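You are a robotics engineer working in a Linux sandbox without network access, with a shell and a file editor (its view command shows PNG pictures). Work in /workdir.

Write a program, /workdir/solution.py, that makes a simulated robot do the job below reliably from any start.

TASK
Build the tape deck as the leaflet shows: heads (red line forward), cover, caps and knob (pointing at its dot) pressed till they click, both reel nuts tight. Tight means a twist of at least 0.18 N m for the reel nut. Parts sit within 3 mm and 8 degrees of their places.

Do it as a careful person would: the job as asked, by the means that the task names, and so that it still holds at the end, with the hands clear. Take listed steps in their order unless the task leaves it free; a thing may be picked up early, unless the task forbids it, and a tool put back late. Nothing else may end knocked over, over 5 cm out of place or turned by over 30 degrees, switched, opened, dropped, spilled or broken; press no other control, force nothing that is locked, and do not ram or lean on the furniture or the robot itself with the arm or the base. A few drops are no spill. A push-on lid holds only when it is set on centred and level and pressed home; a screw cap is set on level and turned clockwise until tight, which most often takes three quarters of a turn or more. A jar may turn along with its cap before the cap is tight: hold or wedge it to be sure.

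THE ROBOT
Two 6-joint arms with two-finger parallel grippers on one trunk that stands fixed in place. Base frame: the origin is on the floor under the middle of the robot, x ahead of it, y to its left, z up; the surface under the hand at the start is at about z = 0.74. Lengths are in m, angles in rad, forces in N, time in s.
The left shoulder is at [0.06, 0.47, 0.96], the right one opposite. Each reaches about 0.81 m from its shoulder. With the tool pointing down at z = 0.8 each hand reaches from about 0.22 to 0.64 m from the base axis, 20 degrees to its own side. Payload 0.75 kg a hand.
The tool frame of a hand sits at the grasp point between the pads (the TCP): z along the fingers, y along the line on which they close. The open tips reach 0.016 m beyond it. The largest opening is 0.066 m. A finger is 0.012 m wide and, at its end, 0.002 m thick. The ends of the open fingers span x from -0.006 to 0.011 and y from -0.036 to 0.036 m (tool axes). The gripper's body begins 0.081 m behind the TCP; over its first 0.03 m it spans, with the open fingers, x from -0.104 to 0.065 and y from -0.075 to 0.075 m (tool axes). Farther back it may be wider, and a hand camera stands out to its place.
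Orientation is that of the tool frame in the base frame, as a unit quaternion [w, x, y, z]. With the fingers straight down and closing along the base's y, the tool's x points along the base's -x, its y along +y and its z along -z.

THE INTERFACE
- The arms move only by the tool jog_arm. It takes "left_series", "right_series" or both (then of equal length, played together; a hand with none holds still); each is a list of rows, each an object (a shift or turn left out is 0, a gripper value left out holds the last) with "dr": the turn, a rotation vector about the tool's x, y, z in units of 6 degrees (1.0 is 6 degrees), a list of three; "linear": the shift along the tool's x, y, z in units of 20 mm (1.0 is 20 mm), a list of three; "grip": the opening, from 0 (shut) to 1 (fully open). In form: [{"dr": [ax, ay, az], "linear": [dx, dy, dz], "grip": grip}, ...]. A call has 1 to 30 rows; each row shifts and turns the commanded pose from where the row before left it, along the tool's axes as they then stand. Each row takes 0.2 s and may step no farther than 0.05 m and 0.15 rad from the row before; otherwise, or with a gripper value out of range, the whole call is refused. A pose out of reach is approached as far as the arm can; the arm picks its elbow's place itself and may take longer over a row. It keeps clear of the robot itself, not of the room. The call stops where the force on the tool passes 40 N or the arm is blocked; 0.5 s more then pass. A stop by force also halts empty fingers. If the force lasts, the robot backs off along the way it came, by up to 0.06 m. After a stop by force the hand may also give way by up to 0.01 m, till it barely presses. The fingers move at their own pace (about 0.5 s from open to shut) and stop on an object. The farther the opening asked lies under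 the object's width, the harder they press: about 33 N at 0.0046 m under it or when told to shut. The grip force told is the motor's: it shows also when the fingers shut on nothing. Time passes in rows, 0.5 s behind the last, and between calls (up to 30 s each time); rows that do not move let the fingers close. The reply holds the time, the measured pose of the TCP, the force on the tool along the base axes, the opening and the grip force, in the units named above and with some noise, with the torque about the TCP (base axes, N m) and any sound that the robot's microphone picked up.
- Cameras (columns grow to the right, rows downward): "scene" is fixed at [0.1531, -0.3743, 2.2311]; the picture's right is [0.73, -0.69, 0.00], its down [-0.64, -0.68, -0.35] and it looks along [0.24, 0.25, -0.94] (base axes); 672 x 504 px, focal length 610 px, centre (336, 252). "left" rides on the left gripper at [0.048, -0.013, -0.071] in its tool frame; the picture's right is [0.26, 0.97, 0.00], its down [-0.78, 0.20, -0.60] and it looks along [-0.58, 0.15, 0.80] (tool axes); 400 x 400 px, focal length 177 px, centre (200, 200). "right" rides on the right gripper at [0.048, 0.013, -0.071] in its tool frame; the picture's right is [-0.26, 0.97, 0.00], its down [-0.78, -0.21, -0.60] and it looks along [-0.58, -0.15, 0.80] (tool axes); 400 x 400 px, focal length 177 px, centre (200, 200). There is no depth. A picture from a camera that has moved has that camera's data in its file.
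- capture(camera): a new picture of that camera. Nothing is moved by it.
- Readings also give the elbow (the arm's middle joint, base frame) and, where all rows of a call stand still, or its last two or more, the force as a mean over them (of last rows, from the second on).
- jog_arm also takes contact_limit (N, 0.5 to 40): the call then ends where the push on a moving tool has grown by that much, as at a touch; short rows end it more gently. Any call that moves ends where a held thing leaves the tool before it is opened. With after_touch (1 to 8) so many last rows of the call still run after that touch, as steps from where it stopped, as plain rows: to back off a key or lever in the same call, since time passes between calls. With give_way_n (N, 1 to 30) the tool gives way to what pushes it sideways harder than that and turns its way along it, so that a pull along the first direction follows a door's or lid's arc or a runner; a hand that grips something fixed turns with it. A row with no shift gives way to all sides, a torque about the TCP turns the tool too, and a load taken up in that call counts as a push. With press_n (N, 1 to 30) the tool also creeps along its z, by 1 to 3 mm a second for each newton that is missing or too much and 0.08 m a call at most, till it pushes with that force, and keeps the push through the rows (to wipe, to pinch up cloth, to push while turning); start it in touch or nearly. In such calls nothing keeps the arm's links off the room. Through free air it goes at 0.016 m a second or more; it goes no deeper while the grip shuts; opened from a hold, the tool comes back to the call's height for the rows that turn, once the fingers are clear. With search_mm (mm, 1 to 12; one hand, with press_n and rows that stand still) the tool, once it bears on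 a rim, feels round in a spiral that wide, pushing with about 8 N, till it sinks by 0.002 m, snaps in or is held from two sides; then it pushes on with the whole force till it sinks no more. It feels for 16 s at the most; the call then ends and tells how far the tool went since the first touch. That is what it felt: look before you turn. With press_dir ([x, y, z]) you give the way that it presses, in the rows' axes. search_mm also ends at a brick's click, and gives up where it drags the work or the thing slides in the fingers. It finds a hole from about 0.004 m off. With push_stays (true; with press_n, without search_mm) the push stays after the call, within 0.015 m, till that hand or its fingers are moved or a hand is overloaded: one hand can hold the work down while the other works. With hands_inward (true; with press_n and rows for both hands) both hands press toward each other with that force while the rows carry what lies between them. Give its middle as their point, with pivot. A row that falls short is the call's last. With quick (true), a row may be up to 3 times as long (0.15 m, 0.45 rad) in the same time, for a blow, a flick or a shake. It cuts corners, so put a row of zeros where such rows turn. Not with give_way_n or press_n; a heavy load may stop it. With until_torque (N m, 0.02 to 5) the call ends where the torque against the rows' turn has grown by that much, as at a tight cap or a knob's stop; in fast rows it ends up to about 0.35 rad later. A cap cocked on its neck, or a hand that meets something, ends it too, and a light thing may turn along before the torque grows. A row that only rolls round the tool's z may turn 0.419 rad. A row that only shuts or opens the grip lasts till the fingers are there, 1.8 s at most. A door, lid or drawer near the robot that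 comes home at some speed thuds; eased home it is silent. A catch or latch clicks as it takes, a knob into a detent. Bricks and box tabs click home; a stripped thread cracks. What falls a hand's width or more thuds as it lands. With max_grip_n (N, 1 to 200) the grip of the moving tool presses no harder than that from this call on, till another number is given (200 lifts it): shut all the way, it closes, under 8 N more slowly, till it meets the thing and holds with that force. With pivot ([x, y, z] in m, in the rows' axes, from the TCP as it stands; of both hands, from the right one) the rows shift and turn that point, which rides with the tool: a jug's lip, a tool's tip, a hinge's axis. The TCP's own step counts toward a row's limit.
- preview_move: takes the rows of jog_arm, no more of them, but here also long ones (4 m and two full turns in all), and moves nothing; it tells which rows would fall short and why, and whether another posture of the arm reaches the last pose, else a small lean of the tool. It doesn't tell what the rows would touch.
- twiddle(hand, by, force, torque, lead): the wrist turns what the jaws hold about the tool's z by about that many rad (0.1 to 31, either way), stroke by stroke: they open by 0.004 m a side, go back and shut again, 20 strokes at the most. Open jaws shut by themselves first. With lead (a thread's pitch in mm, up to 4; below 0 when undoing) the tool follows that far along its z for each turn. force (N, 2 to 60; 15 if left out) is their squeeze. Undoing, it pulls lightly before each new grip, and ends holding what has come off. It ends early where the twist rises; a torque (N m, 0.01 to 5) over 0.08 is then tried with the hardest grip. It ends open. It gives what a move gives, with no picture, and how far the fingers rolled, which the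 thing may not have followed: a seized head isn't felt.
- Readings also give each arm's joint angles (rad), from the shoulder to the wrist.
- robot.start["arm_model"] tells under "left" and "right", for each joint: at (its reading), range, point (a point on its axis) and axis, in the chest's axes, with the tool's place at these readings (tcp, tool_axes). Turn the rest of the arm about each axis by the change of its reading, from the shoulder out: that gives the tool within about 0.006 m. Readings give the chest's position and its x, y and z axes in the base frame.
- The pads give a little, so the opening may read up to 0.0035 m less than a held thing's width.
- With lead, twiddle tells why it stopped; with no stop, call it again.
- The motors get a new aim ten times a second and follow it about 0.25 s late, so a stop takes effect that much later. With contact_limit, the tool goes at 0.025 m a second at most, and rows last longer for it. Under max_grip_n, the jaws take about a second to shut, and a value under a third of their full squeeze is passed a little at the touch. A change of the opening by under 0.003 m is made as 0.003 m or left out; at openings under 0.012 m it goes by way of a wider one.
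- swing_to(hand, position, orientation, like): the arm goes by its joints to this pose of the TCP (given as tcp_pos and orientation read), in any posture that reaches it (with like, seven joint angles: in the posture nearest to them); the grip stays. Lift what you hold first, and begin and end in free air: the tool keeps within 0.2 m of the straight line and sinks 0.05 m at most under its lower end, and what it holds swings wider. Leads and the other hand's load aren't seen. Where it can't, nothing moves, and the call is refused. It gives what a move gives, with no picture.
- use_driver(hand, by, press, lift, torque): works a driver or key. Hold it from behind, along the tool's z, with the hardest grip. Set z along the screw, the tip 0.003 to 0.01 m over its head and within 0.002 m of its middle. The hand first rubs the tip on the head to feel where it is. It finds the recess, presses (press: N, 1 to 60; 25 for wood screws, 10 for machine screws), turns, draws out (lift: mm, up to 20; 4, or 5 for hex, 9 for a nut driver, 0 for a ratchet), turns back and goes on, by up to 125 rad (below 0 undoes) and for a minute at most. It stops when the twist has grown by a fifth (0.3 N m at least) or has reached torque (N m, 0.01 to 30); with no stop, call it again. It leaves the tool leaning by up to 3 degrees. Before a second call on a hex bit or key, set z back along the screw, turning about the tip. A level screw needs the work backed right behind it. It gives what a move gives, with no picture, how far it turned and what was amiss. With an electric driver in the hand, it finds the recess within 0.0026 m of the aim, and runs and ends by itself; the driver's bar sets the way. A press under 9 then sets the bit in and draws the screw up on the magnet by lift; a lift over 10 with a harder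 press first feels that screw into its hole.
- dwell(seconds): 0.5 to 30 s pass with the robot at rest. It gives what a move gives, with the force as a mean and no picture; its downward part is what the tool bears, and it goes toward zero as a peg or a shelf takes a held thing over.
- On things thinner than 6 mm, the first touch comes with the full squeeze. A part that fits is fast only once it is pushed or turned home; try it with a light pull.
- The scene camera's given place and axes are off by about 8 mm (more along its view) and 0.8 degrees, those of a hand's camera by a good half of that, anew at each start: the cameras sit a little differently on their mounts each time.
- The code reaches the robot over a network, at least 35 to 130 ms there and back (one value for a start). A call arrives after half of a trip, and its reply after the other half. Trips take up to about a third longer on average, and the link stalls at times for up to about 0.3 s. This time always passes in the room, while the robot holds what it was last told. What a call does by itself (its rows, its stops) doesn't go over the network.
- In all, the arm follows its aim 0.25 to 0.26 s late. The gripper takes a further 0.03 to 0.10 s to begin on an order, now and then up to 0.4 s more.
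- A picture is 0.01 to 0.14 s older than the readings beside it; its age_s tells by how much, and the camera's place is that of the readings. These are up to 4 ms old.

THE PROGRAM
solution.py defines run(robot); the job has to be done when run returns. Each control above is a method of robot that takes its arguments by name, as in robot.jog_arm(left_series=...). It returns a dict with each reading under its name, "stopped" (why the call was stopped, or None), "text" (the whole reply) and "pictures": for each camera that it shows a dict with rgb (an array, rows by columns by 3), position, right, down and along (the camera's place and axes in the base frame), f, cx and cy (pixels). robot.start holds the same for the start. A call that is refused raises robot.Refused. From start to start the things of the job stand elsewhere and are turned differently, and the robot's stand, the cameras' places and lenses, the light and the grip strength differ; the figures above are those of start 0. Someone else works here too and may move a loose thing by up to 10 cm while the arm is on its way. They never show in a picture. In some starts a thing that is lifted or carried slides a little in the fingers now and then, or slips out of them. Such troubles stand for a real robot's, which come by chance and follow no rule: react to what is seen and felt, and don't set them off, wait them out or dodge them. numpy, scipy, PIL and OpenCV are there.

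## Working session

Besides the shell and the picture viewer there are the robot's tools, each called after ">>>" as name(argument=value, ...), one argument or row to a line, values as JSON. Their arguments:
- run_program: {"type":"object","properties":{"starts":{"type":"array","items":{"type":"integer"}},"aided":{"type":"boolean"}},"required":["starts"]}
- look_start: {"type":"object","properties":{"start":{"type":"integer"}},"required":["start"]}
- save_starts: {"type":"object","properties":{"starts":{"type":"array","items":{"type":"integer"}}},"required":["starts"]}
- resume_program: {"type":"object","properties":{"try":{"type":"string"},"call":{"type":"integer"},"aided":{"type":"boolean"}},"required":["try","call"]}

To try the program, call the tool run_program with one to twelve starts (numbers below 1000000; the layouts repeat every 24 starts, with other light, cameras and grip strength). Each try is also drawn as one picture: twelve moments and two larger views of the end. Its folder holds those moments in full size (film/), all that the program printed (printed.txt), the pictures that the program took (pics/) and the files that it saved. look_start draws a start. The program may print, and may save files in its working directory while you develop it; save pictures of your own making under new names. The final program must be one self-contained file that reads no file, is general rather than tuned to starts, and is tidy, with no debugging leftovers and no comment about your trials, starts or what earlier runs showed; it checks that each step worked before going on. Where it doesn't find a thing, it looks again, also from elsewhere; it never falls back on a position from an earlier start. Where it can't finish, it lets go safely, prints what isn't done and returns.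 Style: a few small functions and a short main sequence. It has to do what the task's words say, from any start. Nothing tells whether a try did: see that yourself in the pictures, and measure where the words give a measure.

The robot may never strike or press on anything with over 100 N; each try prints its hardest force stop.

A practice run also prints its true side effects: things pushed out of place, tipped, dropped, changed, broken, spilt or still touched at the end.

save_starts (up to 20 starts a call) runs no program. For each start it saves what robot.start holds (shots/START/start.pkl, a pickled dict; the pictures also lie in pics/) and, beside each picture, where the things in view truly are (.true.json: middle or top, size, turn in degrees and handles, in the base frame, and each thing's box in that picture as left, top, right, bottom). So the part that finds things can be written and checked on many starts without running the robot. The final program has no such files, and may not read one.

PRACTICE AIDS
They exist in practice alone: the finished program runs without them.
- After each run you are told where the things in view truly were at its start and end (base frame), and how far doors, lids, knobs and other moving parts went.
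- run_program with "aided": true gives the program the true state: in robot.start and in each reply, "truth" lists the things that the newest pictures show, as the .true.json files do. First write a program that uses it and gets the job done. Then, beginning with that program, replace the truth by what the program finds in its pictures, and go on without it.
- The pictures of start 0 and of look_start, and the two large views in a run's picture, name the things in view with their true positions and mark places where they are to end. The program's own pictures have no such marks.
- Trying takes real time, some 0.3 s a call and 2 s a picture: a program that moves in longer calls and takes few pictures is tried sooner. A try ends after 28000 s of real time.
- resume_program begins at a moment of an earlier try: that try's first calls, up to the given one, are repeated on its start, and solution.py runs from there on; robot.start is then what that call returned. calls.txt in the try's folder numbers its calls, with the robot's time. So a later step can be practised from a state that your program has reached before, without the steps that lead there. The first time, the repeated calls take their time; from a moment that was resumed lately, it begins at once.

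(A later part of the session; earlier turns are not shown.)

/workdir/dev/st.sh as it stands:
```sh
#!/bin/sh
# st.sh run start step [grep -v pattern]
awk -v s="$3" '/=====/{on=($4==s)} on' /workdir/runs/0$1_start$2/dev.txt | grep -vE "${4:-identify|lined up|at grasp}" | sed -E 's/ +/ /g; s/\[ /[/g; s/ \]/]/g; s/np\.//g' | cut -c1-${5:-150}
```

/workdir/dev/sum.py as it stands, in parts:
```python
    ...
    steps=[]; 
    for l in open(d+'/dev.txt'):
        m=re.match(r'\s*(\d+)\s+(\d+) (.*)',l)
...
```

>>> run_program(
  starts=[204,205,206,207,208,209,210,211,212,213,214,215],
)

```text
start 204: the program ran to its end; ended at 2567 s after 1236 calls; force stops 0; side effects: none; picture: runs/054_start204/film.png
truly, at the start (base frame, m): reel table middle [0.735, 0.396, 0.748], turned 1.0 degrees; full reel middle [0.61, 0.234, 0.782], turned -101.0 degrees; reel table middle [0.672, -0.427, 0.748], turned 83.0 degrees; empty reel middle [0.633, -0.329, 0.782], turned -78.0 degrees; roller spacer middle [0.391, 0.384, 0.745], turned 40.0 degrees; guide roller middle [0.538, -0.362, 0.747], turned 156.0 degrees; roller spacer middle [0.536, 0.334, 0.745], turned -13.0 degrees; guide roller middle [0.383, -0.251, 0.747], turned -163.0 degrees; roller spacer middle [0.604, 0.387, 0.745], turned -125.0 degrees; pinch roller middle [0.375, -0.378, 0.753], turned 140.0 degrees; reel nut middle [0.419, -0.496, 0.749], turned 147.0 degrees; reel nut middle [0.524, -0.413, 0.749], turned 107.0 degrees; roller cap middle [0.343, -0.178, 0.746], turned -179.0 degrees; roller cap middle [0.322, -0.335, 0.746], turned 76.0 degrees; roller cap middle [0.435, -0.381, 0.758], turned 167.0 degrees; erase head middle [0.463, 0.216, 0.758], turned -73.0 degrees
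truly, at the end (base frame, m): full reel middle [0.583, 0.03, 0.837], turned -53.0 degrees; reel table middle [0.583, -0.13, 0.823], turned 21.0 degrees; empty reel middle [0.583, -0.13, 0.837], turned -136.0 degrees; guide roller middle [0.485, -0.188, 0.832], turned 22.0 degrees; guide roller middle [0.485, 0.088, 0.832], turned 107.0 degrees; pinch roller middle [0.433, -0.144, 0.832], turned -93.0 degrees; reel nut middle [0.583, -0.13, 0.852], turned 96.0 degrees; reel nut middle [0.583, 0.03, 0.852], turned 171.0 degrees; roller cap middle [0.485, 0.088, 0.847], turned 142.0 degrees; roller cap middle [0.433, -0.144, 0.847], turned -70.0 degrees; roller cap middle [0.485, -0.188, 0.847], turned -53.0 degrees; head cover middle [0.457, -0.038, 0.833], turned -90.0 degrees; speed knob middle [0.422, 0.075, 0.825], turned -91.0 degrees

start 205: the program ran to its end; ended at 2690 s after 1269 calls; force stops 0; side effects: none; picture: runs/054_start205/film.png
truly, at the start (base frame, m): reel table middle [0.637, 0.329, 0.748], turned 136.0 degrees; full reel middle [0.607, 0.088, 0.782], turned -142.0 degrees; reel table middle [0.347, -0.717, 0.748], turned 77.0 degrees; empty reel middle [0.523, -0.506, 0.782], turned -63.0 degrees; roller spacer middle [0.46, 0.077, 0.745], turned 109.0 degrees; guide roller middle [0.424, -0.57, 0.747], turned -175.0 degrees; roller spacer middle [0.482, 0.183, 0.745], turned 85.0 degrees; guide roller middle [0.51, -0.405, 0.747], turned -143.0 degrees; roller spacer middle [0.248, 0.006, 0.745], turned -64.0 degrees; pinch roller middle [0.321, -0.588, 0.759], turned 127.0 degrees; reel nut middle [0.268, -0.569, 0.749], turned -4.0 degrees; reel nut middle [0.378, -0.605, 0.761], turned -90.0 degrees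; roller cap middle [0.234, -0.364, 0.746], turned 75.0 degrees; roller cap middle [0.246, -0.441, 0.746], turned -9.0 degrees; roller cap middle [0.225, -0.551, 0.746], turned -55.0 degrees; erase head middle [0.379, 0.063, 0.758], turned -87.0 degrees
truly, at the end (base frame, m): reel table middle [0.483, -0.12, 0.823], turned 137.0 degrees; full reel middle [0.483, -0.12, 0.837], turned -163.0 degrees; reel table middle [0.483, -0.28, 0.823], turned 122.0 degrees; empty reel middle [0.483, -0.28, 0.837], turned -90.0 degrees; guide roller middle [0.385, -0.338, 0.832], turned 1.0 degrees; guide roller middle [0.385, -0.063, 0.832], turned 73.0 degrees; roller spacer middle [0.385, -0.062, 0.82], turned 123.0 degrees; pinch roller middle [0.333, -0.294, 0.832], turned -34.0 degrees; reel nut middle [0.483, -0.28, 0.852], turned 69.0 degrees; reel nut middle [0.483, -0.12, 0.852], turned 155.0 degrees; roller cap middle [0.385, -0.062, 0.847], turned -83.0 degrees; roller cap middle [0.385, -0.338, 0.847], turned 50.0 degrees; roller cap middle [0.333, -0.294, 0.847], turned -54.0 degrees; head cover middle [0.357, -0.188, 0.833], turned -89.0 degrees; speed knob middle [0.322, -0.075, 0.825], turned -90.0 degrees

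start 206: the program ran to its end; ended at 2604 s after 1303 calls; force stops 0; side effects: none; picture: runs/054_start206/film.png
truly, at the start (base frame, m): reel table middle [0.688, 0.336, 0.748], turned 55.0 degrees; full reel middle [0.523, 0.321, 0.782], turned -116.0 degrees; reel table middle [0.475, -0.472, 0.748], turned 90.0 degrees; empty reel middle [0.548, -0.288, 0.782], turned -69.0 degrees; roller spacer middle [0.615, 0.23, 0.745], turned 149.0 degrees; guide roller middle [0.609, -0.144, 0.747], turned 6.0 degrees; roller spacer middle [0.62, 0.109, 0.745], turned -125.0 degrees; guide roller middle [0.461, -0.367, 0.747], turned -30.0 degrees; roller spacer middle [0.377, 0.286, 0.747], turned 83.0 degrees; pinch roller middle [0.417, -0.478, 0.747], turned -6.0 degrees; reel nut middle [0.379, -0.431, 0.754], turned 30.0 degrees; roller cap middle [0.229, -0.133, 0.746], turned 155.0 degrees; roller cap middle [0.236, -0.293, 0.746], turned -66.0 degrees; roller cap middle [0.23, -0.357, 0.746], turned -14.0 degrees; erase head middle [0.432, 0.237, 0.75], turned 89.0 degrees; record head middle [0.605, 0.313, 0.75], turned 11.0 degrees
truly, at the end (base frame, m): full reel middle [0.483, 0.08, 0.837], turned -122.0 degrees; reel table middle [0.483, -0.08, 0.823], turned -39.0 degrees; empty reel middle [0.483, -0.08, 0.837], turned -161.0 degrees; guide roller middle [0.385, 0.138, 0.832], turned -59.0 degrees; guide roller middle [0.385, -0.138, 0.832], turned -166.0 degrees; pinch roller middle [0.333, -0.094, 0.832], turned 103.0 degrees; reel nut middle [0.483, -0.08, 0.852], turned 111.0 degrees; reel nut middle [0.483, 0.08, 0.852], turned 118.0 degrees; roller cap middle [0.385, 0.138, 0.847], turned 0.0 degrees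; roller cap middle [0.385, -0.138, 0.847], turned -29.0 degrees; roller cap middle [0.333, -0.094, 0.847], turned -35.0 degrees; head cover middle [0.357, 0.012, 0.833], turned -89.0 degrees; speed knob middle [0.322, 0.125, 0.825], turned -85.0 degrees

start 207: the program ran to its end; ended at 2550 s after 1158 calls; force stops 0; side effects: none; picture: runs/054_start207/film.png
truly, at the start (base frame, m): reel table middle [0.719, 0.316, 0.748], turned -162.0 degrees; full reel middle [0.596, 0.222, 0.782], turned -84.0 degrees; reel table middle [0.552, -0.431, 0.748], turned -173.0 degrees; empty reel middle [0.601, -0.345, 0.782], turned -63.0 degrees; roller spacer middle [0.632, 0.35, 0.745], turned 36.0 degrees; guide roller middle [0.275, -0.256, 0.747], turned 132.0 degrees; roller spacer middle [0.273, 0.142, 0.745], turned -20.0 degrees; guide roller middle [0.547, -0.513, 0.747], turned -132.0 degrees; roller spacer middle [0.498, 0.274, 0.745], turned 160.0 degrees; pinch roller middle [0.347, -0.338, 0.747], turned -178.0 degrees; reel nut middle [0.293, -0.497, 0.749], turned -177.0 degrees; reel nut middle [0.391, -0.517, 0.749], turned 142.0 degrees; roller cap middle [0.3, -0.306, 0.746], turned 130.0 degrees; roller cap middle [0.312, -0.386, 0.746], turned -100.0 degrees; roller cap middle [0.31, -0.426, 0.746], turned -67.0 degrees; erase head middle [0.501, 0.161, 0.75], turned 71.0 degrees
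truly, at the end (base frame, m): full reel middle [0.533, 0.03, 0.837], turned -75.0 degrees; reel table middle [0.533, -0.13, 0.823], turned 80.0 degrees; empty reel middle [0.533, -0.13, 0.837], turned -30.0 degrees; guide roller middle [0.435, 0.088, 0.832], turned 91.0 degrees; guide roller middle [0.435, -0.188, 0.832], turned -19.0 degrees; pinch roller middle [0.383, -0.144, 0.832], turned -154.0 degrees; reel nut middle [0.533, -0.13, 0.852], turned -93.0 degrees; reel nut middle [0.533, 0.03, 0.852], turned -95.0 degrees; roller cap middle [0.435, 0.088, 0.847], turned 102.0 degrees; roller cap middle [0.435, -0.188, 0.847], turned -173.0 degrees; roller cap middle [0.383, -0.144, 0.847], turned -82.0 degrees; head cover middle [0.407, -0.038, 0.833], turned -90.0 degrees; speed knob middle [0.372, 0.075, 0.825], turned -90.0 degrees

start 208: the program ran to its end; ended at 2560 s after 1301 calls; force stops 0; side effects: none; picture: runs/054_start208/film.png
truly, at the start (base frame, m): reel table middle [0.631, 0.295, 0.748], turned -91.0 degrees; full reel middle [0.564, 0.186, 0.782], turned -102.0 degrees; reel table middle [0.715, -0.494, 0.748], turned -112.0 degrees; empty reel middle [0.544, -0.457, 0.782], turned -83.0 degrees; roller spacer middle [0.711, 0.212, 0.745], turned -9.0 degrees; guide roller middle [0.648, -0.207, 0.747], turned -26.0 degrees; roller spacer middle [0.422, 0.198, 0.757], turned 145.0 degrees; guide roller middle [0.33, -0.402, 0.753], turned 22.0 degrees; roller spacer middle [0.266, 0.18, 0.745], turned 175.0 degrees; pinch roller middle [0.509, -0.639, 0.747], turned 112.0 degrees; reel nut middle [0.396, -0.599, 0.754], turned -10.0 degrees; reel nut middle [0.498, -0.537, 0.749], turned -77.0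 degrees; roller cap middle [0.303, -0.362, 0.746], turned 4.0 degrees; roller cap middle [0.278, -0.486, 0.746], turned 116.0 degrees; roller cap middle [0.319, -0.466, 0.746], turned 4.0 degrees; erase head middle [0.619, 0.086, 0.75], turned 80.0 degrees
truly, at the end (base frame, m): full reel middle [0.522, -0.072, 0.837], turned -94.0 degrees; reel table middle [0.519, -0.233, 0.823], turned 169.0 degrees; empty reel middle [0.519, -0.232, 0.837], turned -130.0 degrees; guide roller middle [0.425, -0.013, 0.832], turned -43.0 degrees; guide roller middle [0.42, -0.289, 0.832], turned 113.0 degrees; pinch roller middle [0.369, -0.244, 0.832], turned 23.0 degrees; reel nut middle [0.52, -0.233, 0.852], turned 150.0 degrees; reel nut middle [0.523, -0.073, 0.852], turned 36.0 degrees; roller cap middle [0.426, -0.013, 0.847], turned 114.0 degrees; roller cap middle [0.369, -0.244, 0.847], turned -155.0 degrees; roller cap middle [0.42, -0.289, 0.847], turned -129.0 degrees; head cover middle [0.395, -0.138, 0.833], turned -91.0 degrees; speed knob middle [0.362, -0.025, 0.825], turned -89.0 degrees

start 209: the program ran to its end; ended at 2953 s after 1491 calls; force stops 0; side effects: none; picture: runs/054_start209/film.png
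truly, at the start (base frame, m): reel table middle [0.634, 0.353, 0.748], turned 153.0 degrees; full reel middle [0.583, 0.239, 0.782], turned -136.0 degrees; reel table middle [0.29, -0.308, 0.748], turned 108.0 degrees; empty reel middle [0.579, -0.343, 0.782], turned -63.0 degrees; roller spacer middle [0.397, 0.367, 0.745], turned 43.0 degrees; guide roller middle [0.641, -0.086, 0.747], turned 104.0 degrees; roller spacer middle [0.28, -0.077, 0.745], turned -41.0 degrees; guide roller middle [0.557, -0.425, 0.747], turned 36.0 degrees; roller spacer middle [0.333, 0.398, 0.745], turned -53.0 degrees; pinch roller middle [0.307, -0.388, 0.747], turned -12.0 degrees; reel nut middle [0.411, -0.445, 0.761], turned -151.0 degrees; reel nut middle [0.457, -0.505, 0.749], turned -50.0 degrees; roller cap middle [0.354, -0.282, 0.758], turned 46.0 degrees; roller cap middle [0.356, -0.324, 0.758], turned -129.0 degrees; roller cap middle [0.328, -0.514, 0.746], turned 39.0 degrees; erase head middle [0.524, 0.155, 0.75], turned 97.0 degrees
truly, at the end (base frame, m): full reel middle [0.52, 0.023, 0.837], turned -124.0 degrees; reel table middle [0.515, -0.137, 0.823], turned -19.0 degrees; empty reel middle [0.514, -0.137, 0.837], turned -173.0 degrees; guide roller middle [0.424, 0.084, 0.832], turned 91.0 degrees; guide roller middle [0.415, -0.191, 0.832], turned 158.0 degrees; pinch roller middle [0.364, -0.145, 0.832], turned 85.0 degrees; reel nut middle [0.52, 0.023, 0.852], turned -154.0 degrees; reel nut middle [0.514, -0.137, 0.852], turned -97.0 degrees; roller cap middle [0.424, 0.084, 0.847], turned -6.0 degrees; roller cap middle [0.414, -0.191, 0.847], turned -95.0 degrees; roller cap middle [0.364, -0.146, 0.847], turned -13.0 degrees; head cover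 middle [0.392, -0.041, 0.833], turned -92.0 degrees; speed knob middle [0.361, 0.074, 0.825], turned -93.0 degrees

start 210: the program ran to its end; ended at 2462 s after 1204 calls; force stops 0; side effects: none; picture: runs/054_start210/film.png
truly, at the start (base frame, m): reel table middle [0.234, 0.231, 0.748], turned -143.0 degrees; full reel middle [0.527, 0.177, 0.782], turned -106.0 degrees; reel table middle [0.553, -0.597, 0.748], turned 83.0 degrees; empty reel middle [0.582, -0.398, 0.782], turned -91.0 degrees; roller spacer middle [0.345, 0.245, 0.757], turned 77.0 degrees; guide roller middle [0.563, -0.311, 0.747], turned 68.0 degrees; roller spacer middle [0.37, 0.384, 0.745], turned -76.0 degrees; guide roller middle [0.304, -0.382, 0.752], turned 123.0 degrees; roller spacer middle [0.677, 0.225, 0.745], turned 164.0 degrees; pinch roller middle [0.369, -0.582, 0.747], turned -128.0 degrees; reel nut middle [0.245, -0.524, 0.749], turned 147.0 degrees; reel nut middle [0.438, -0.526, 0.756], turned 124.0 degrees; roller cap middle [0.254, -0.285, 0.746], turned -62.0 degrees; roller cap middle [0.348, -0.39, 0.758], turned -95.0 degrees; roller cap middle [0.326, -0.467, 0.758], turned -138.0 degrees; erase head middle [0.382, 0.146, 0.758], turned -88.0 degrees
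truly, at the end (base frame, m): reel table middle [0.483, -0.02, 0.823], turned -52.0 degrees; full reel middle [0.483, -0.02, 0.837], turned -89.0 degrees; reel table middle [0.483, -0.18, 0.823], turned -11.0 degrees; empty reel middle [0.483, -0.18, 0.837], turned 139.0 degrees; guide roller middle [0.385, 0.038, 0.832], turned -131.0 degrees; guide roller middle [0.385, -0.238, 0.832], turned 113.0 degrees; pinch roller middle [0.333, -0.194, 0.832], turned 57.0 degrees; reel nut middle [0.483, -0.18, 0.852], turned -43.0 degrees; reel nut middle [0.483, -0.02, 0.852], turned 153.0 degrees; roller cap middle [0.385, 0.038, 0.847], turned -140.0 degrees; roller cap middle [0.385, -0.238, 0.847], turned 41.0 degrees; roller cap middle [0.333, -0.194, 0.847], turned 143.0 degrees; head cover middle [0.357, -0.088, 0.833], turned -90.0 degrees; speed knob middle [0.322, 0.025, 0.825], turned -89.0 degrees

start 211: the program ran to its end; ended at 2978 s after 1450 calls; force stops 0; side effects: none; picture: runs/054_start211/film.png
truly, at the start (base frame, m): reel table middle [0.37, 0.359, 0.748], turned -22.0 degrees; full reel middle [0.638, 0.054, 0.782], turned -108.0 degrees; reel table middle [0.653, -0.637, 0.748], turned 39.0 degrees; empty reel middle [0.587, -0.525, 0.782], turned -67.0 degrees; guide roller middle [0.472, -0.459, 0.759], turned -38.0 degrees; roller spacer middle [0.465, 0.207, 0.745], turned -34.0 degrees; guide roller middle [0.288, -0.479, 0.747], turned -13.0 degrees; roller spacer middle [0.6, 0.215, 0.745], turned -83.0 degrees; pinch roller middle [0.48, -0.565, 0.754], turned -114.0 degrees; reel nut middle [0.345, -0.617, 0.761], turned 26.0 degrees; reel nut middle [0.4, -0.719, 0.749], turned 41.0 degrees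; roller cap middle [0.342, -0.496, 0.746], turned -43.0 degrees; roller cap middle [0.294, -0.541, 0.746], turned 84.0 degrees; roller cap middle [0.297, -0.588, 0.746], turned -27.0 degrees; erase head middle [0.524, 0.04, 0.75], turned 17.0 degrees; record head middle [0.408, 0.123, 0.758], turned -85.0 degrees
truly, at the end (base frame, m): reel table middle [0.533, -0.33, 0.823], turned -107.0 degrees; full reel middle [0.533, -0.17, 0.837], turned -97.0 degrees; reel table middle [0.533, -0.17, 0.823], turned 17.0 degrees; empty reel middle [0.533, -0.33, 0.837], turned -89.0 degrees; roller spacer middle [0.435, -0.112, 0.82], turned -154.0 degrees; guide roller middle [0.435, -0.112, 0.832], turned -175.0 degrees; guide roller middle [0.435, -0.388, 0.832], turned -20.0 degrees; pinch roller middle [0.383, -0.344, 0.832], turned -112.0 degrees; reel nut middle [0.533, -0.17, 0.852], turned -122.0 degrees; reel nut middle [0.533, -0.33, 0.852], turned -123.0 degrees; roller cap middle [0.435, -0.112, 0.847], turned -38.0 degrees; roller cap middle [0.435, -0.388, 0.847], turned 69.0 degrees; roller cap middle [0.383, -0.344, 0.847], turned -127.0 degrees; head cover middle [0.407, -0.238, 0.833], turned -90.0 degrees; speed knob middle [0.372, -0.125, 0.825], turned -89.0 degrees

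start 212: the program ran to its end; ended at 2506 s after 1231 calls; force stops 0; side effects: none; picture: runs/054_start212/film.png
truly, at the start (base frame, m): reel table middle [0.531, 0.272, 0.748], turned -78.0 degrees; full reel middle [0.682, 0.094, 0.782], turned -108.0 degrees; reel table middle [0.65, -0.669, 0.748], turned -169.0 degrees; empty reel middle [0.615, -0.487, 0.782], turned -70.0 degrees; roller spacer middle [0.368, 0.099, 0.745], turned 157.0 degrees; guide roller middle [0.659, -0.412, 0.747], turned 28.0 degrees; roller spacer middle [0.552, 0.332, 0.745], turned -42.0 degrees; guide roller middle [0.576, -0.694, 0.747], turned 154.0 degrees; roller spacer middle [0.608, 0.302, 0.745], turned 6.0 degrees; pinch roller middle [0.486, -0.664, 0.747], turned 121.0 degrees; reel nut middle [0.38, -0.605, 0.761], turned -116.0 degrees; reel nut middle [0.543, -0.589, 0.749], turned 179.0 degrees; roller cap middle [0.441, -0.434, 0.758], turned 154.0 degrees; roller cap middle [0.4, -0.474, 0.758], turned -89.0 degrees; roller cap middle [0.374, -0.539, 0.758], turned -136.0 degrees; erase head middle [0.482, 0.046, 0.758], turned -88.0 degrees
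truly, at the end (base frame, m): reel table middle [0.583, -0.12, 0.823], turned -26.0 degrees; full reel middle [0.583, -0.12, 0.837], turned -111.0 degrees; reel table middle [0.583, -0.28, 0.823], turned 139.0 degrees; empty reel middle [0.583, -0.28, 0.837], turned -77.0 degrees; roller spacer middle [0.485, -0.062, 0.82], turned 62.0 degrees; guide roller middle [0.485, -0.062, 0.832], turned -34.0 degrees; guide roller middle [0.485, -0.338, 0.832], turned 70.0 degrees; pinch roller middle [0.433, -0.294, 0.832], turned -71.0 degrees; reel nut middle [0.583, -0.28, 0.852], turned 109.0 degrees; reel nut middle [0.583, -0.12, 0.852], turned -52.0 degrees; roller cap middle [0.485, -0.062, 0.847], turned 135.0 degrees; roller cap middle [0.485, -0.338, 0.847], turned -127.0 degrees; roller cap middle [0.433, -0.294, 0.847], turned 85.0 degrees; head cover middle [0.457, -0.188, 0.833], turned -90.0 degrees; speed knob middle [0.422, -0.075, 0.825], turned -90.0 degrees

start 213: the program ran to its end; ended at 2622 s after 1330 calls; force stops 0; side effects: none; picture: runs/054_start213/film.png
truly, at the start (base frame, m): reel table middle [0.62, 0.36, 0.748], turned 134.0 degrees; full reel middle [0.616, 0.18, 0.782], turned -84.0 degrees; reel table middle [0.65, -0.593, 0.748], turned 24.0 degrees; empty reel middle [0.682, -0.398, 0.782], turned -40.0 degrees; roller spacer middle [0.56, 0.289, 0.745], turned -21.0 degrees; guide roller middle [0.658, -0.53, 0.747], turned 87.0 degrees; roller spacer middle [0.352, 0.215, 0.745], turned -160.0 degrees; guide roller middle [0.536, -0.498, 0.747], turned -135.0 degrees; roller spacer middle [0.359, 0.358, 0.745], turned -140.0 degrees; pinch roller middle [0.431, -0.517, 0.759], turned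 -7.0 degrees; reel nut middle [0.422, -0.571, 0.749], turned -17.0 degrees; reel nut middle [0.477, -0.496, 0.761], turned -92.0 degrees; roller cap middle [0.355, -0.368, 0.746], turned 63.0 degrees; roller cap middle [0.419, -0.343, 0.758], turned -109.0 degrees; roller cap middle [0.349, -0.312, 0.746], turned -25.0 degrees; erase head middle [0.526, 0.105, 0.75], turned 91.0 degrees
truly, at the end (base frame, m): full reel middle [0.583, -0.02, 0.837], turned -49.0 degrees; reel table middle [0.583, -0.18, 0.823], turned 11.0 degrees; empty reel middle [0.584, -0.18, 0.837], turned -53.0 degrees; guide roller middle [0.485, -0.238, 0.832], turned 0.0 degrees; guide roller middle [0.485, 0.038, 0.832], turned 165.0 degrees; pinch roller middle [0.433, -0.194, 0.832], turned 84.0 degrees; reel nut middle [0.583, -0.18, 0.852], turned 152.0 degrees; reel nut middle [0.583, -0.02, 0.852], turned -89.0 degrees; roller cap middle [0.433, -0.194, 0.847], turned -101.0 degrees; roller cap middle [0.485, -0.238, 0.848], turned 25.0 degrees; roller cap middle [0.485, 0.038, 0.847], turned -51.0 degrees; head cover middle [0.457, -0.088, 0.833], turned -89.0 degrees; speed knob middle [0.422, 0.025, 0.825], turned -92.0 degrees

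start 214: the program ran to its end; ended at 2673 s after 1420 calls; force stops 0; side effects: none; picture: runs/054_start214/film.png
truly, at the start (base frame, m): reel table middle [0.597, 0.355, 0.748], turned -109.0 degrees; full reel middle [0.695, 0.227, 0.782], turned -101.0 degrees; reel table middle [0.684, -0.503, 0.748], turned -78.0 degrees; empty reel middle [0.663, -0.327, 0.782], turned -69.0 degrees; roller spacer middle [0.375, -0.048, 0.745], turned 33.0 degrees; guide roller middle [0.373, -0.179, 0.747], turned -128.0 degrees; roller spacer middle [0.483, 0.244, 0.757], turned 73.0 degrees; guide roller middle [0.634, -0.409, 0.747], turned 116.0 degrees; roller spacer middle [0.419, 0.309, 0.757], turned 162.0 degrees; pinch roller middle [0.413, -0.37, 0.747], turned -106.0 degrees; reel nut middle [0.443, -0.514, 0.749], turned -95.0 degrees; reel nut middle [0.55, -0.509, 0.761], turned 177.0 degrees; roller cap middle [0.378, -0.268, 0.746], turned 173.0 degrees; roller cap middle [0.491, -0.372, 0.758], turned -63.0 degrees; roller cap middle [0.508, -0.433, 0.758], turned -91.0 degrees; erase head middle [0.458, 0.212, 0.758], turned -92.0 degrees
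truly, at the end (base frame, m): full reel middle [0.633, 0.03, 0.837], turned 139.0 degrees; reel table middle [0.633, -0.13, 0.823], turned -32.0 degrees; empty reel middle [0.633, -0.13, 0.837], turned 65.0 degrees; guide roller middle [0.535, 0.088, 0.832], turned -71.0 degrees; guide roller middle [0.535, -0.188, 0.832], turned 16.0 degrees; pinch roller middle [0.483, -0.144, 0.832], turned 29.0 degrees; reel nut middle [0.633, -0.13, 0.852], turned 94.0 degrees; reel nut middle [0.633, 0.03, 0.852], turned -4.0 degrees; roller cap middle [0.535, 0.088, 0.847], turned -144.0 degrees; roller cap middle [0.535, -0.188, 0.847], turned 43.0 degrees; roller cap middle [0.483, -0.144, 0.847], turned 178.0 degrees; head cover middle [0.507, -0.038, 0.833], turned -90.0 degrees; speed knob middle [0.472, 0.075, 0.825], turned -93.0 degrees

start 215: the program ran to its end; ended at 3308 s after 1616 calls; force stops 0; side effects: none; picture: runs/054_start215/film.png
truly, at the start (base frame, m): reel table middle [0.725, 0.359, 0.748], turned 104.0 degrees; full reel middle [0.63, 0.19, 0.782], turned -130.0 degrees; reel table middle [0.575, -0.504, 0.748], turned 83.0 degrees; empty reel middle [0.615, -0.385, 0.782], turned -65.0 degrees; roller spacer middle [0.357, -0.041, 0.745], turned 140.0 degrees; guide roller middle [0.522, -0.372, 0.753], turned 76.0 degrees; guide roller middle [0.658, -0.311, 0.747], turned -47.0 degrees; roller spacer middle [0.336, -0.147, 0.745], turned 66.0 degrees; pinch roller middle [0.342, -0.471, 0.747], turned 90.0 degrees; reel nut middle [0.422, -0.536, 0.754], turned -2.0 degrees; reel nut middle [0.495, -0.566, 0.749], turned 145.0 degrees; roller cap middle [0.353, -0.295, 0.746], turned 47.0 degrees; roller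 cap middle [0.366, -0.414, 0.746], turned 173.0 degrees; roller cap middle [0.465, -0.469, 0.758], turned 108.0 degrees; erase head middle [0.544, 0.125, 0.75], turned 28.0 degrees; record head middle [0.56, 0.272, 0.75], turned -69.0 degrees
truly, at the end (base frame, m): reel table middle [0.583, -0.02, 0.823], turned 41.0 degrees; full reel middle [0.584, -0.02, 0.837], turned -26.0 degrees; reel table middle [0.583, -0.18, 0.823], turned -178.0 degrees; empty reel middle [0.583, -0.18, 0.837], turned -20.0 degrees; guide roller middle [0.485, -0.238, 0.832], turned 15.0 degrees; roller spacer middle [0.433, -0.194, 0.82], turned -92.0 degrees; guide roller middle [0.485, 0.038, 0.832], turned -63.0 degrees; roller spacer middle [0.486, -0.238, 0.82], turned 98.0 degrees; pinch roller middle [0.433, -0.194, 0.832], turned -144.0 degrees; reel nut middle [0.583, -0.02, 0.852], turned 82.0 degrees; reel nut middle [0.583, -0.18, 0.852], turned 104.0 degrees; roller cap middle [0.485, 0.038, 0.847], turned 141.0 degrees; roller cap middle [0.485, -0.238, 0.847], turned 165.0 degrees; roller cap middle [0.433, -0.194, 0.847], turned -98.0 degrees; head cover middle [0.457, -0.088, 0.833], turned -90.0 degrees; speed knob middle [0.422, 0.025, 0.825], turned -89.0 degrees
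```

```bash
cd /workdir && python3 dev/sum.py 54 | cut -c1-220; for s in $(seq 204 215); do grep -H TROUBLE runs/054_start$s/dev.txt | sed 's/.*start//; s/\/dev.txt//' | cut -c1-90; done; dev/st.sh 54 213 12
```

```text
204  S:87s  | 1:104s m slid | 3:114s m push | 18:552s m m t 
205  S:83s  | 0:82s m slid | 1:198s m push | 3:110s m slid | 8:209s seek seek m | 10:148s m !it has slipped out of the fing seek m !it has slipped out of the fing m | 15:120s m !it has slipped out of the fing seek m 
206  S:86s  | 1:185s seek m m slid | 4:75s m push | 6:109s m slid !the left arm does not get wher | 7:145s seek m slid | 19:400s m t t 
207  S:89s  | 0:141s m m slid | 2:168s m m push | 4:177s m m m | 6:124s m m slid 
208  S:80s  | 3:160s m m push | 5:77s m slid | 8:283s m 
209  S:85s  | 8:611s m 
210  S:83s  | 9:142s m !the fingers did not close on i seek m 
211  S:85s  | 0:179s m slid m | 2:194s m m push | 3:192s seek m m | 4:390s seek seek seek m slid m push | 17:87s m slid 
212  S:80s  | 6:116s m m slid | 8:105s drag m | 12:56s m slid | 15:75s m slid 
213  S:80s  | 0:147s m m slid slid | 12:109s m push | 18:498s m t noview t 
214  S:80s  | 2:133s m slid m | 4:127s seek m | 5:58s m slid | 7:133s m slid m | 18:567s m m t 
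215  S:80s  | 0:316s m !it is no longer where it was seek m m slid m | 4:182s m slid slid m slid push | 5:151s m !it has slipped out of the fing m | 6:74s m slid | 8:122s drag m | 9:459s seek seek seek m | 12:104s m slid
205: 632  1322 TROUBLE it has slipped out of the fingers
205: 668  1388 TROUBLE it has slipped out of the fingers
205: 844  1695 TROUBLE it has slipped out of the fingers
206: 484   922 TROUBLE the left arm does not get where it should
210: 545  1075 TROUBLE the fingers did not close on it properly
215:  74   135 TROUBLE it is no longer where it was
215: 521  1061 TROUBLE it has slipped out of the fingers
 675 1289 ===== 12 cap
 683 1306 orient cap 0 0.00 0.00
 683 1306 inspected cap [-107.15 -243.27 -56.] -> cap [-106.49 -242.35 -56.] up [0. 0. 1.] score 1.19
 683 1306 move right tool z [-0. -0. -1.] x [0.46 0.89 -0.] way [0. 0. 1.] cost 0.5
 686 1314 hover cap score 1.20 moved [-0.09 -0.29 0.]
 691 1321 gripped 14.6 of 15.6 miss in tool [-0.89 -3.33 3.04 9.97 -6.92 -8.41]
 693 1322 gauge 0.62 was 0.39 shift [-0.84 -0.03 -0.67] turn [0. -2.07 0.] w 14.6
 693 1322 next True [-40. -138. 33.] up [0. 0. 1.] tool z [0. 0. -1.] cost 1.4
 695 1326 gauge 0.61 was 0.41 shift [-0.81 -0.02 -0.24] turn [0. -0.66 0.] w 14.6
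 704 1356 searched False [0.99 0.14 -0.58] sank
 706 1361 pressed False [0.31 -0.27 0.06] [-0.4, -0.5, 1.0]
 713 1371 orient cap 0 0.00 0.00
 713 1371 examined cap [0.32 0.75 1.18 0. 0. 0.] score 1.36
 723 1389 pushed home True [-1. 0.32 -1.25] [-0.7, 0.4, 2.1]
 729 1398 orient cap 0 0.00 0.00
 729 1398 examined cap [0.57 0.25 1.03 0. 0. 0.] score 1.34
```

```bash
cd /workdir && cat dev/strip.py; cat src/d_calib.py; grep -n "ok = \|start = arm.tool\|\.n \|\.n)" dev/tidy2.py; python3 -m pyflakes dev/tidy2.py 2>&1 | head
```

```text
"""Writes the tidy single file from src/."""
import ast, glob, sys, re
text = ''.join(open(f).read() for f in sorted(glob.glob('/workdir/src/*.py')))
lines = [l for l in text.split('\n') if not l.strip().startswith(('say(', 'note('))]
text = '\n'.join(lines)
for old, new in (('seen, score = max((search(part.shape, [picture], starts, spread, 1000, cost=cost) for starts in (expected[None], swung)),\n                      key=', 'seen, _ = max((search(part.shape, [picture], starts, spread, 1000, cost=cost) for starts in (expected[None], swung)),\n                  key='), ('/ 3.5):\n                return True\n', '/ 3.5):\n                return\n'), (" + [{}])\n        return False\n", " + [{}])\n"), ('    ok = move.arm.settle(', '    move.arm.settle('), ("        start = arm.tool()\n        stopped =", "        stopped =")):
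    assert text.count(old) == 1, old
    text = text.replace(old, new)
assert not re.search(r'\b(say|note)\(', text)
tree = ast.parse(text)
loads = [n.id for n in ast.walk(tree) if isinstance(n, ast.Name) and isinstance(n.ctx, ast.Load)] + [n.attr for n in ast.walk(tree) if isinstance(n, ast.Attribute) and isinstance(n.ctx, ast.Load)]
for f in ast.walk(tree):
    if isinstance(f, (ast.FunctionDef, ast.ClassDef)) and f.name not in loads and not f.name.startswith('__') and f.name != 'run': print('unused def', f.name)
    if isinstance(f, ast.FunctionDef):
        used = {n.id for n in ast.walk(f) if isinstance(n, ast.Name) and isinstance(n.ctx, ast.Load)}
        for name in {n.id for n in ast.walk(f) if isinstance(n, ast.Name) and isinstance(n.ctx, ast.Store)} | {a.arg for a in f.args.args}:
            if name not in used and name not in ('_', 'self'): print('unused in', f.name, name)
for node in tree.body:
    if isinstance(node, ast.Assign):
        for n in ast.walk(node):
            if isinstance(n, ast.Name) and isinstance(n.ctx, ast.Store) and n.id not in loads: print('unused global', n.id)
    if isinstance(node, (ast.Import, ast.ImportFrom)):
        for a in node.names:
            if (a.asname or a.name) not in loads: print('unused import', a.name)
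for n in ast.walk(tree):
    if isinstance(n, ast.Attribute) and isinstance(n.ctx, ast.Store) and n.attr not in loads: print('unused attr', n.attr)
open(sys.argv[1], 'w').write(text)
print(len(lines), 'lines, longest', max(map(len, text.split('\n'))))

# ---------------------------------------------------------------- pictures and calibration

def sample(image, uv):
    """Bilinear look-up; zero outside the picture."""
    flat = np.float32(uv).reshape(-1, uv.shape[-2], 2)
    values = cv2.remap(image, flat, None, cv2.INTER_LINEAR)
    return values.reshape(uv.shape[:-1] + image.shape[2:])


class Picture:
    """A hand camera's picture, with the arm's state when it was taken."""

    def __init__(self, arm, data):
        self.arm, self.q, self.width = arm, arm.q.copy(), arm.width
        self.raw, self.focal = np.uint8(data['rgb']), data['f']
        self.centre, self.layers = np.array([data['cx'], data['cy']]) - .5, {}
        self.update()

    @property
    def rgb(self):
        return np.float32(self.raw)

    def update(self):
        """Takes the camera's pose from the arm's calibration, and marks what the fingers leave in view."""
        self.camera = self.arm.tool(self.q) @ self.arm.mount()
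        self.view, self.up = inv(self.camera), EZ
        self.free = np.ones(self.raw.shape[:2], np.float32)
        for finger in finger_points(self.width):
            uv = self.pixels(place(inv(self.arm.mount()), finger))
            cv2.fillConvexPoly(self.free, cv2.convexHull(np.int32(np.clip(uv, -3000, 3000))), 0)
        self.free = cv2.erode(self.free, np.ones((5, 5)), borderValue=0)

    def forget_paints(self):
        self.layers = {key: made for key, made in self.layers.items() if key[0] == 'edges'}

    def from_hand(self):
        """Makes the tool's frame the one in which the picture is used."""
        self.camera, self.view, self.up = self.arm.mount(), inv(self.arm.mount()), self.arm.tool(self.q)[2, :3]
        return self

    def pixels(self, points):
        return points[..., :2] / np.maximum(points[..., 2:], .004) * self.focal + self.centre

    def project(self, points):
        return self.pixels(place(self.view, points))


def strokes(corners, count):
    """Points along the given line pieces, with a second point a little further along each."""
    t = np.linspace(.03, .97, count)[:, None]
    return (np.concatenate([a + t * (b - a) for a, b in corners]),
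            np.concatenate([a + t * (b - a) + MM * unit(b - a) for a, b in corners]))


PLATE_CORNERS = np.array([[1, 1, 0], [1, -1, 0], [-1, -1, 0], [-1, 1, 0]]) * np.r_[PLATE, 0]
PLATE_EDGES = strokes(np.stack([PLATE_CORNERS, np.roll(PLATE_CORNERS, -1, 0)], 1), 50)
FINGER_LINES = np.array([[(-13.5, 36.5, -15), (-3.5, 33.7, 12.5)], [(-.5, 33.2, 15.8), (6.5, 33, 15.2)],
                         [(6.8, 38.7, 15.5), (10, 45.3, 0)]]) * MM
FINGER_EDGES = strokes([*FINGER_LINES[:, ::-1], *(FINGER_LINES * [1, -1, 1])], 8)


def find_steps(picture, image, free, view, edges, reach):
    """Where the image steps from bright to dark across the projected edges (dark lies left of their way)."""
    points = place(view, edges[0])
    uv = picture.pixels(points)
    along = unit(picture.pixels(place(view, edges[1])) - uv)
    normal = along[:, ::-1] * [1, -1]
    s = np.arange(-reach - 2, reach + 2.01, .5)
    probes = uv[:, None] + s[:, None] * normal[:, None]
    profile = np.mean([sample(image, probes + k * along[:, None]) for k in (-1, 0, 1)], 0)
    seen = sample(free, probes) > .99
    step = (profile[:, :-4] - profile[:, 4:]) * seen[:, :-4] * seen[:, 4:]
    strong = step * (profile[:, :-4] > 1.4 * profile[:, 4:]) * np.exp(-.5 * (s[2:-2] / reach) ** 2)
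    best = np.clip(strong.argmax(1), 2, step.shape[1] - 3)
    peak = np.take_along_axis(step, best[:, None] + np.arange(-2, 3), 1)
    weight = np.maximum(peak - .5 * peak.max(1, keepdims=True), 1e-9)
    offset = s[best + 2] + .5 * weight @ np.arange(-2, 3) / weight.sum(1)
    seen = seen[:, len(s) // 2 - 4] & seen[:, len(s) // 2 + 4] & (points[:, 2] > .02)
    return seen & (peak[:, 2] > 25) & (strong.max(1) > 10), uv + offset[:, None] * normal, normal, seen


def edge_evidence(picture, image, free, view_of, edges, cal, reach):
    """Normal equations that a picture's edges give for the calibration, and the share of edges that fit."""
    view = view_of(cal)
    good, found, normal, seen = find_steps(picture, image, free, view, edges, reach)
    error, J = slopes(lambda x: ((picture.pixels(place(twist(x) @ view, edges[0][good])) - found[good])
                                 * normal[good]).sum(1), np.zeros(6))
    scale = max(.5, reach / 4)
    weight = 1 / (scale ** 2 + error ** 2)
    H, g = J.T @ (J * weight[:, None]), J.T @ (weight * error)
    wobble = inv(np.eye(6) + H * np.repeat([.15 * MM, .001], 3) ** 2)
    K = slopes(lambda c: untwist(view_of(c) @ inv(view)), cal)[1]
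    return K.T @ wobble @ H @ K, K.T @ wobble @ g, (abs(error) < 1).sum() / max(seen.sum(), 20)


def calibrate(arm, pictures, prior, reaches, with_fingers=False):
    """Fits the arm's calibration to the plate's edges (and the fingers'); returns how well each of them fits."""
    mean, information = prior[0], inv(prior[1])
    sources = [(p, p.rgb.min(2), p.free, lambda c, p=p: inv(arm.tool(p.q, c) @ arm.mount(c)), PLATE_EDGES) for p in pictures]
    if with_fingers:
        brightest = np.max([p.rgb.mean(2) for p in pictures], 0)
        sources.append((pictures[0], brightest, np.ones_like(brightest), lambda c: inv(arm.mount(c)), FINGER_EDGES))
    for reach in reaches:
        H, g, fits = zip(*[edge_evidence(*source, arm.cal, reach) for source in sources])
        arm.doubt = inv(information + sum(H))
        arm.cal = arm.cal - arm.doubt @ (sum(g) + information @ (arm.cal - mean))
    for p in pictures:
        p.update()
    return fits


def spot_deck(picture):
    """Shift of the white plate with its dark head block from where the calibration has it."""
    cell = 5 * MM
    x, y = np.meshgrid(np.arange(-90, 91) * cell, np.arange(-110, 111) * cell, indexing='ij')
    uv = picture.project(np.stack([x, y, 0 * x], -1))
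    blue, seen = sample(picture.rgb.min(2), uv), sample(picture.free, uv)
    white = (np.clip(blue / np.percentile(blue[seen > .5], 95), .3, .7) - .5) * seen
    x, y = x[55:-55, 70:-70], y[55:-55, 70:-70]
    pattern = np.where((abs(x) < PLATE[0]) & (abs(y) < PLATE[1]), 1., -1.5)
    pattern[(abs(x + .068) < .02) & (abs(y - .012) < .058)] = -3
    score = cv2.filter2D(np.float32(white), -1, np.float32(pattern), borderType=cv2.BORDER_CONSTANT)
    return np.r_[(np.unravel_index(score.argmax(), score.shape) - np.array([90, 110])) * cell, 0]


def find_deck(arm, room):
    """Finds the deck from high above; returns the picture and the calibration that was assumed before."""
    for side, ahead in ((0, 0), (0, -.08), (.12, 0), (-.12, 0), (0, .08)):
        middle = arm.shoulder - arm.cal[:3]
        arm.travel(arm.aim_camera(np.array([ahead, side, 0]), .42, room), room)
        picture = arm.snap()
        arm.guess_deck(middle + spot_deck(picture))
        prior = arm.cal, arm.doubt
        if calibrate(arm, [picture], prior, (20, 16, 12, 8, 5, 3, 3))[0] > .6:
            return picture, prior
        arm.guess_deck(middle)
    raise Trouble('the deck is not to be seen')


def plate_colour(pictures):
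    """The white plate's colour relative to its green: the cast of light and camera."""
    points = np.stack(grid(np.linspace(0, .12, 8), np.linspace(-.14, .14, 12), [0]), -1)
    colours = np.concatenate([sample(p.rgb, p.project(points))[sample(p.free, p.project(points)) > .9] for p in pictures])
    return np.median(colours / (colours[:, 1:2] + 1), 0)


def circle_deck(arm, room):
    """Pictures of the deck with the wrist in many postures, and the calibration that was assumed before them."""
    first, prior = find_deck(arm, room)
    pictures = [first]
    outward = np.arctan2(*-arm.cal[1::-1])
    for heading, distance, x in ((2.6, .34, 0), (1.7, .3, -.04), (.8, .26, 0), (0, .3, 0), (-.8, .26, -.04), (-1.7, .3, 0), (-2.6, .24, -.04)):
        target = np.array([x, -.04 * arm.side, 0])
        arm.travel(arm.aim_camera(target, distance, room, heading=outward + heading * arm.side), room)
        pictures.append(arm.snap())
        calibrate(arm, pictures[-1:], (arm.cal, arm.doubt), (20, 12, 6))
        calibrate(arm, pictures, prior, (6, 4, 3))
    return pictures, prior


def learn_arm(arm, room):
    """Learns the arm's errors and where the deck is; a picture that disagrees with the others is left out."""
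    for _ in range(3):
        pictures, prior = circle_deck(arm, room)
        while len(pictures) > 5:
            *fits, fingers = calibrate(arm, pictures, prior, (12, 8, 5, 3, 2, 2), with_fingers=True)
            say('calibrated', arm.name, np.array(fits), '%.2f' % fingers)
            if min(fits) > .7 and fingers > .5:
                arm.white = plate_colour(pictures)
                return pictures
            pictures.pop(np.argmin(fits))
    raise Trouble(f'the {arm.name} camera does not agree with its arm')
python3.13: No module named pyflakes
```

```bash
cd /workdir && dev/st.sh 54 211 4 'identify|lined up|at grasp|orient' 170 | head -24; dev/st.sh 54 215 9 'identify|lined up|at grasp|orient' 190 | head -24; dev/st.sh 54 206 6 'identify|lined up|at grasp|orient' 170 | head -20
```

```text
 370 756 ===== 4 knob
 379 770 inspected knob [202.43 267.93 -59.39] -> knob [206.36 285.14 -62.] up [0. 1. 0.] score 0.20
 385 775 seek knob 3 [140 131 -61] 0.45
 393 790 inspected knob [141. 131.37 -62.] -> knob [136.5 124.08 -62.] up [1. 0. 0.] score 0.31
 412 832 seek knob 8 [179 314 -60] 0.63 [161 -412 -43] 0.63 [-4 -320 -48] 0.56 [-73 -191 -48] 0.44 [-54 -173 -60] 0.44
 420 849 inspected knob [179.18 314.42 -60.37] -> knob [190.64 299.16 -14.] up [0. 1. 0.] score 0.23
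 429 871 inspected knob [161.89 -412.05 -43.39] -> knob [162.47 -393.85 -62.88] up [0.43 0.9 -0.02] score 0.44
 435 884 inspected knob [-4.2 -320.52 -48.37] -> pinch roller [4.97 -314.81 -61.91] up [0.01 0.54 0.84] score 1.24
 441 894 inspected knob [-73.04 -191.16 -48.37] -> knob [-78.05 -191.49 -57.49] up [0.69 0.72 -0.06] score 0.05
 482 972 seek knob 18 [-149 231 -66] 0.76 [138 112 -61] 0.64 [16 158 14] 0.54 [137 55 -61] 0.50 [137 11 -61] 0.45 [145 -95 12] 0.27
 489 993 inspected knob [-149.92 231.34 -66.] -> knob [-151.34 230.87 -61.21] up [0.88 -0.47 0.09] score 1.05
 495 1008 inspected knob [-151.34 230.87 -61.21] -> knob [-151.27 230.74 -60.52] up [0.9 -0.44 0.07] score 1.05
 495 1008 move right tool z [0.73 0.26 -0.63] x [-0.68 0.2 -0.71] way [0. 0. 1.] cost 5.2
 497 1022 hover knob score 1.38 moved [0.23 -0.09 0.]
 503 1030 gripped 24.5 of 25.0 miss in tool [-0.19 -0.75 0.11 1.96 0.59 2.31]
 505 1032 gauge 1.05 was 0.97 shift [-0.12 0. -0.44] turn [-6.72 -0.27 8.71] SLID w 24.5
 505 1032 next False [-85. 150. 8.5] up [0. 0. 1.] tool z [0.51 -0.34 -0.79] cost 3.3
 507 1038 gauge 1.18 was 1.04 shift [-0.04 0.03 1.46] turn [-1.86 -1.1 2.35] w 24.5
 513 1047 set down [0.73 0.66 1.7]
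 522 1061 inspected knob [-85. 150. 8.5] -> knob [-83.56 150.58 8.5] up [0. 0. 1.] score 1.30
 522 1061 move right tool z [-0. -0. -1.] x [1. 0.03 -0.] way [0. 0. 1.] cost 0.2
 525 1070 hover knob score 1.37 moved [-0.03 -0.71 0.]
 534 1082 gripped 25.0 of 25.0 miss in tool [-0.11 1.81 1.8 -8.03 -1.29 1.26]
 536 1084 gauge 1.01 was 0.92 shift [0.24 -0.02 -1.38] turn [0. -0.12 -4.] w 25.0
 720 1484 ===== 9 guide roller
 739 1520 seek guide roller 8 [115 -149 13] 0.43 [24 152 13] 0.40 [119 -338 -15] 0.38 [82 151 13] 0.38 [52 152 13] 0.35 [-10 -147 13] 0.32
 745 1531 inspected guide roller [115.6 -149.51 13.3] -> guide roller [124.77 -147.83 1.98] up [-0.28 0.79 0.54] score 0.46
 752 1548 inspected guide roller [24.55 152.44 13.3] -> guide roller [25.53 154.5 13.3] up [0. 1. 0.] score 0.20
 759 1565 inspected guide roller [119.36 -338.09 -15.37] -> guide roller [124.27 -349.03 -13.2] up [0. 1. 0.] score 0.01
 766 1580 inspected guide roller [82.91 151.55 13.3] -> guide roller [82.57 149.46 7.] up [0. 0. 1.] score 0.11
 808 1661 seek guide roller 18 [90 131 13] 0.51 [130 -74 13] 0.46 [-11 156 13] 0.44 [130 -106 13] 0.44 [77 229 -11] 0.41 [-2 -272 -61] 0.40
 815 1677 inspected guide roller [90.29 131.3 13.36] -> guide roller [103.11 140.05 13.3] up [0. 1. 0.] score 0.06
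 823 1697 inspected guide roller [130.66 -74.9 13.3] -> guide roller [123.24 -68.33 5.84] up [0.33 0.73 -0.6] score 0.27
 830 1713 inspected guide roller [-11.41 156.68 13.36] -> guide roller [-0.9 154.25 13.3] up [0. 1. 0.] score 0.26
 837 1728 inspected guide roller [130.55 -106.52 13.3] -> guide roller [123.47 -102.66 4.55] up [0.38 0.72 -0.58] score 0.29
 882 1820 seek guide roller 18 [-137 146 14] 0.60 [129 -150 13] 0.57 [159 231 -67] 0.41 [-4 -272 -61] 0.39 [-137 69 14] 0.38 [290 -272 -61] 0.38
 889 1838 inspected guide roller [-137.49 146.69 14.91] -> guide roller [-124.75 149.44 10.2] up [-0.1 0.95 0.31] score 0.40
 895 1849 inspected guide roller [159.43 231.49 -67.5] -> guide roller [152.37 245.78 -51.42] up [0.01 0.93 0.38] score 0.12
 903 1868 inspected guide roller [-4.07 -272.85 -61.14] -> guide roller [-4.17 -272.06 -61.56] up [0.13 0.59 0.8] score 0.61
 910 1888 inspected guide roller [-4.17 -272.06 -61.56] -> guide roller [-4.03 -272.14 -61.31] up [-0.27 0.54 0.8] score 0.59
 910 1888 move right tool z [0.14 -0.01 -0.99] x [0.99 -0.04 0.14] way [0. 0. 1.] cost 0.8
 913 1900 hover guide roller score 0.78 moved [0.18 0.19 0.]
 919 1908 gripped 23.1 of 26.6 miss in tool [-0.97 0.94 0.35 -1.75 -1.56 -3.16]
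 921 1909 gauge 0.72 was 0.66 shift [0.04 -0. 0.68] turn [0. 0.15 0.] w 23.1
 921 1909 next True [-40. -138. 17.] up [0. 0. 1.] tool z [0.45 -0.54 -0.71] cost 0.7
 923 1912 gauge 0.47 was 0.35 shift [-0.27 0.01 2.6] turn [0. -0.84 0.] w 23.1
 927 1926 searched False [0.63 1.66 2.32] sank
 929 1930 pressed False [0.7 1.59 2.19] [-1.2, -0.4, 2.4]
 431 827 ===== 6 spacer
 437 837 inspected spacer [189.43 229.65 -69.5] -> spacer [190.22 229.1 -69.5] up [0. 0. 1.] score 1.18
 437 837 move left tool z [0.45 -0.23 -0.87] x [-0.77 0.39 -0.5] way [0. 0. 1.] cost 3.2
 439 843 hover spacer score 1.25 moved [0.15 -0.09 0.]
 448 855 gripped 14.8 of 16.3 miss in tool [-1.28 0.95 -0.94 3.55 -4.22 -7.95]
 450 856 gauge 0.62 was 0.54 shift [-0.56 0. 0.37] turn [0. 0.82 0.] w 14.8
 450 856 next True [-40. -138. 5.] up [0. 0. 1.] tool z [0.25 -0.43 -0.87] cost 1.7
 452 860 gauge 0.62 was 0.52 shift [-0.47 -0.03 0.49] turn [0. 2.51 0.] w 14.8
 464 886 searched False [1.62 -3.51 29.43] sank
 466 890 pressed False [2.14 -3.86 32.56] [-1.3, 2.9, -1.8]
 468 890 gauge 0.34 was -0.21 shift [-0.32 -0.01 -0.23] turn [0. 27.08 0.] SLID w 14.1
 476 905 searched False [0.18 -0.95 26.85] sank
 478 909 pressed False [0.79 -1.51 26.1] [-3.7, 8.8, 4.9]
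 484 922 PRINT Trouble with the spacer: the left arm does not get where it should.
 484 922 TROUBLE the left arm does not get where it should
 487 927 deck 1.00 [0.32 0.27 -0. 0. 0. 1.34]
 491 936 examined spacer [0.04 0.06 1.08 0. 0. 0.] score 0.82
```

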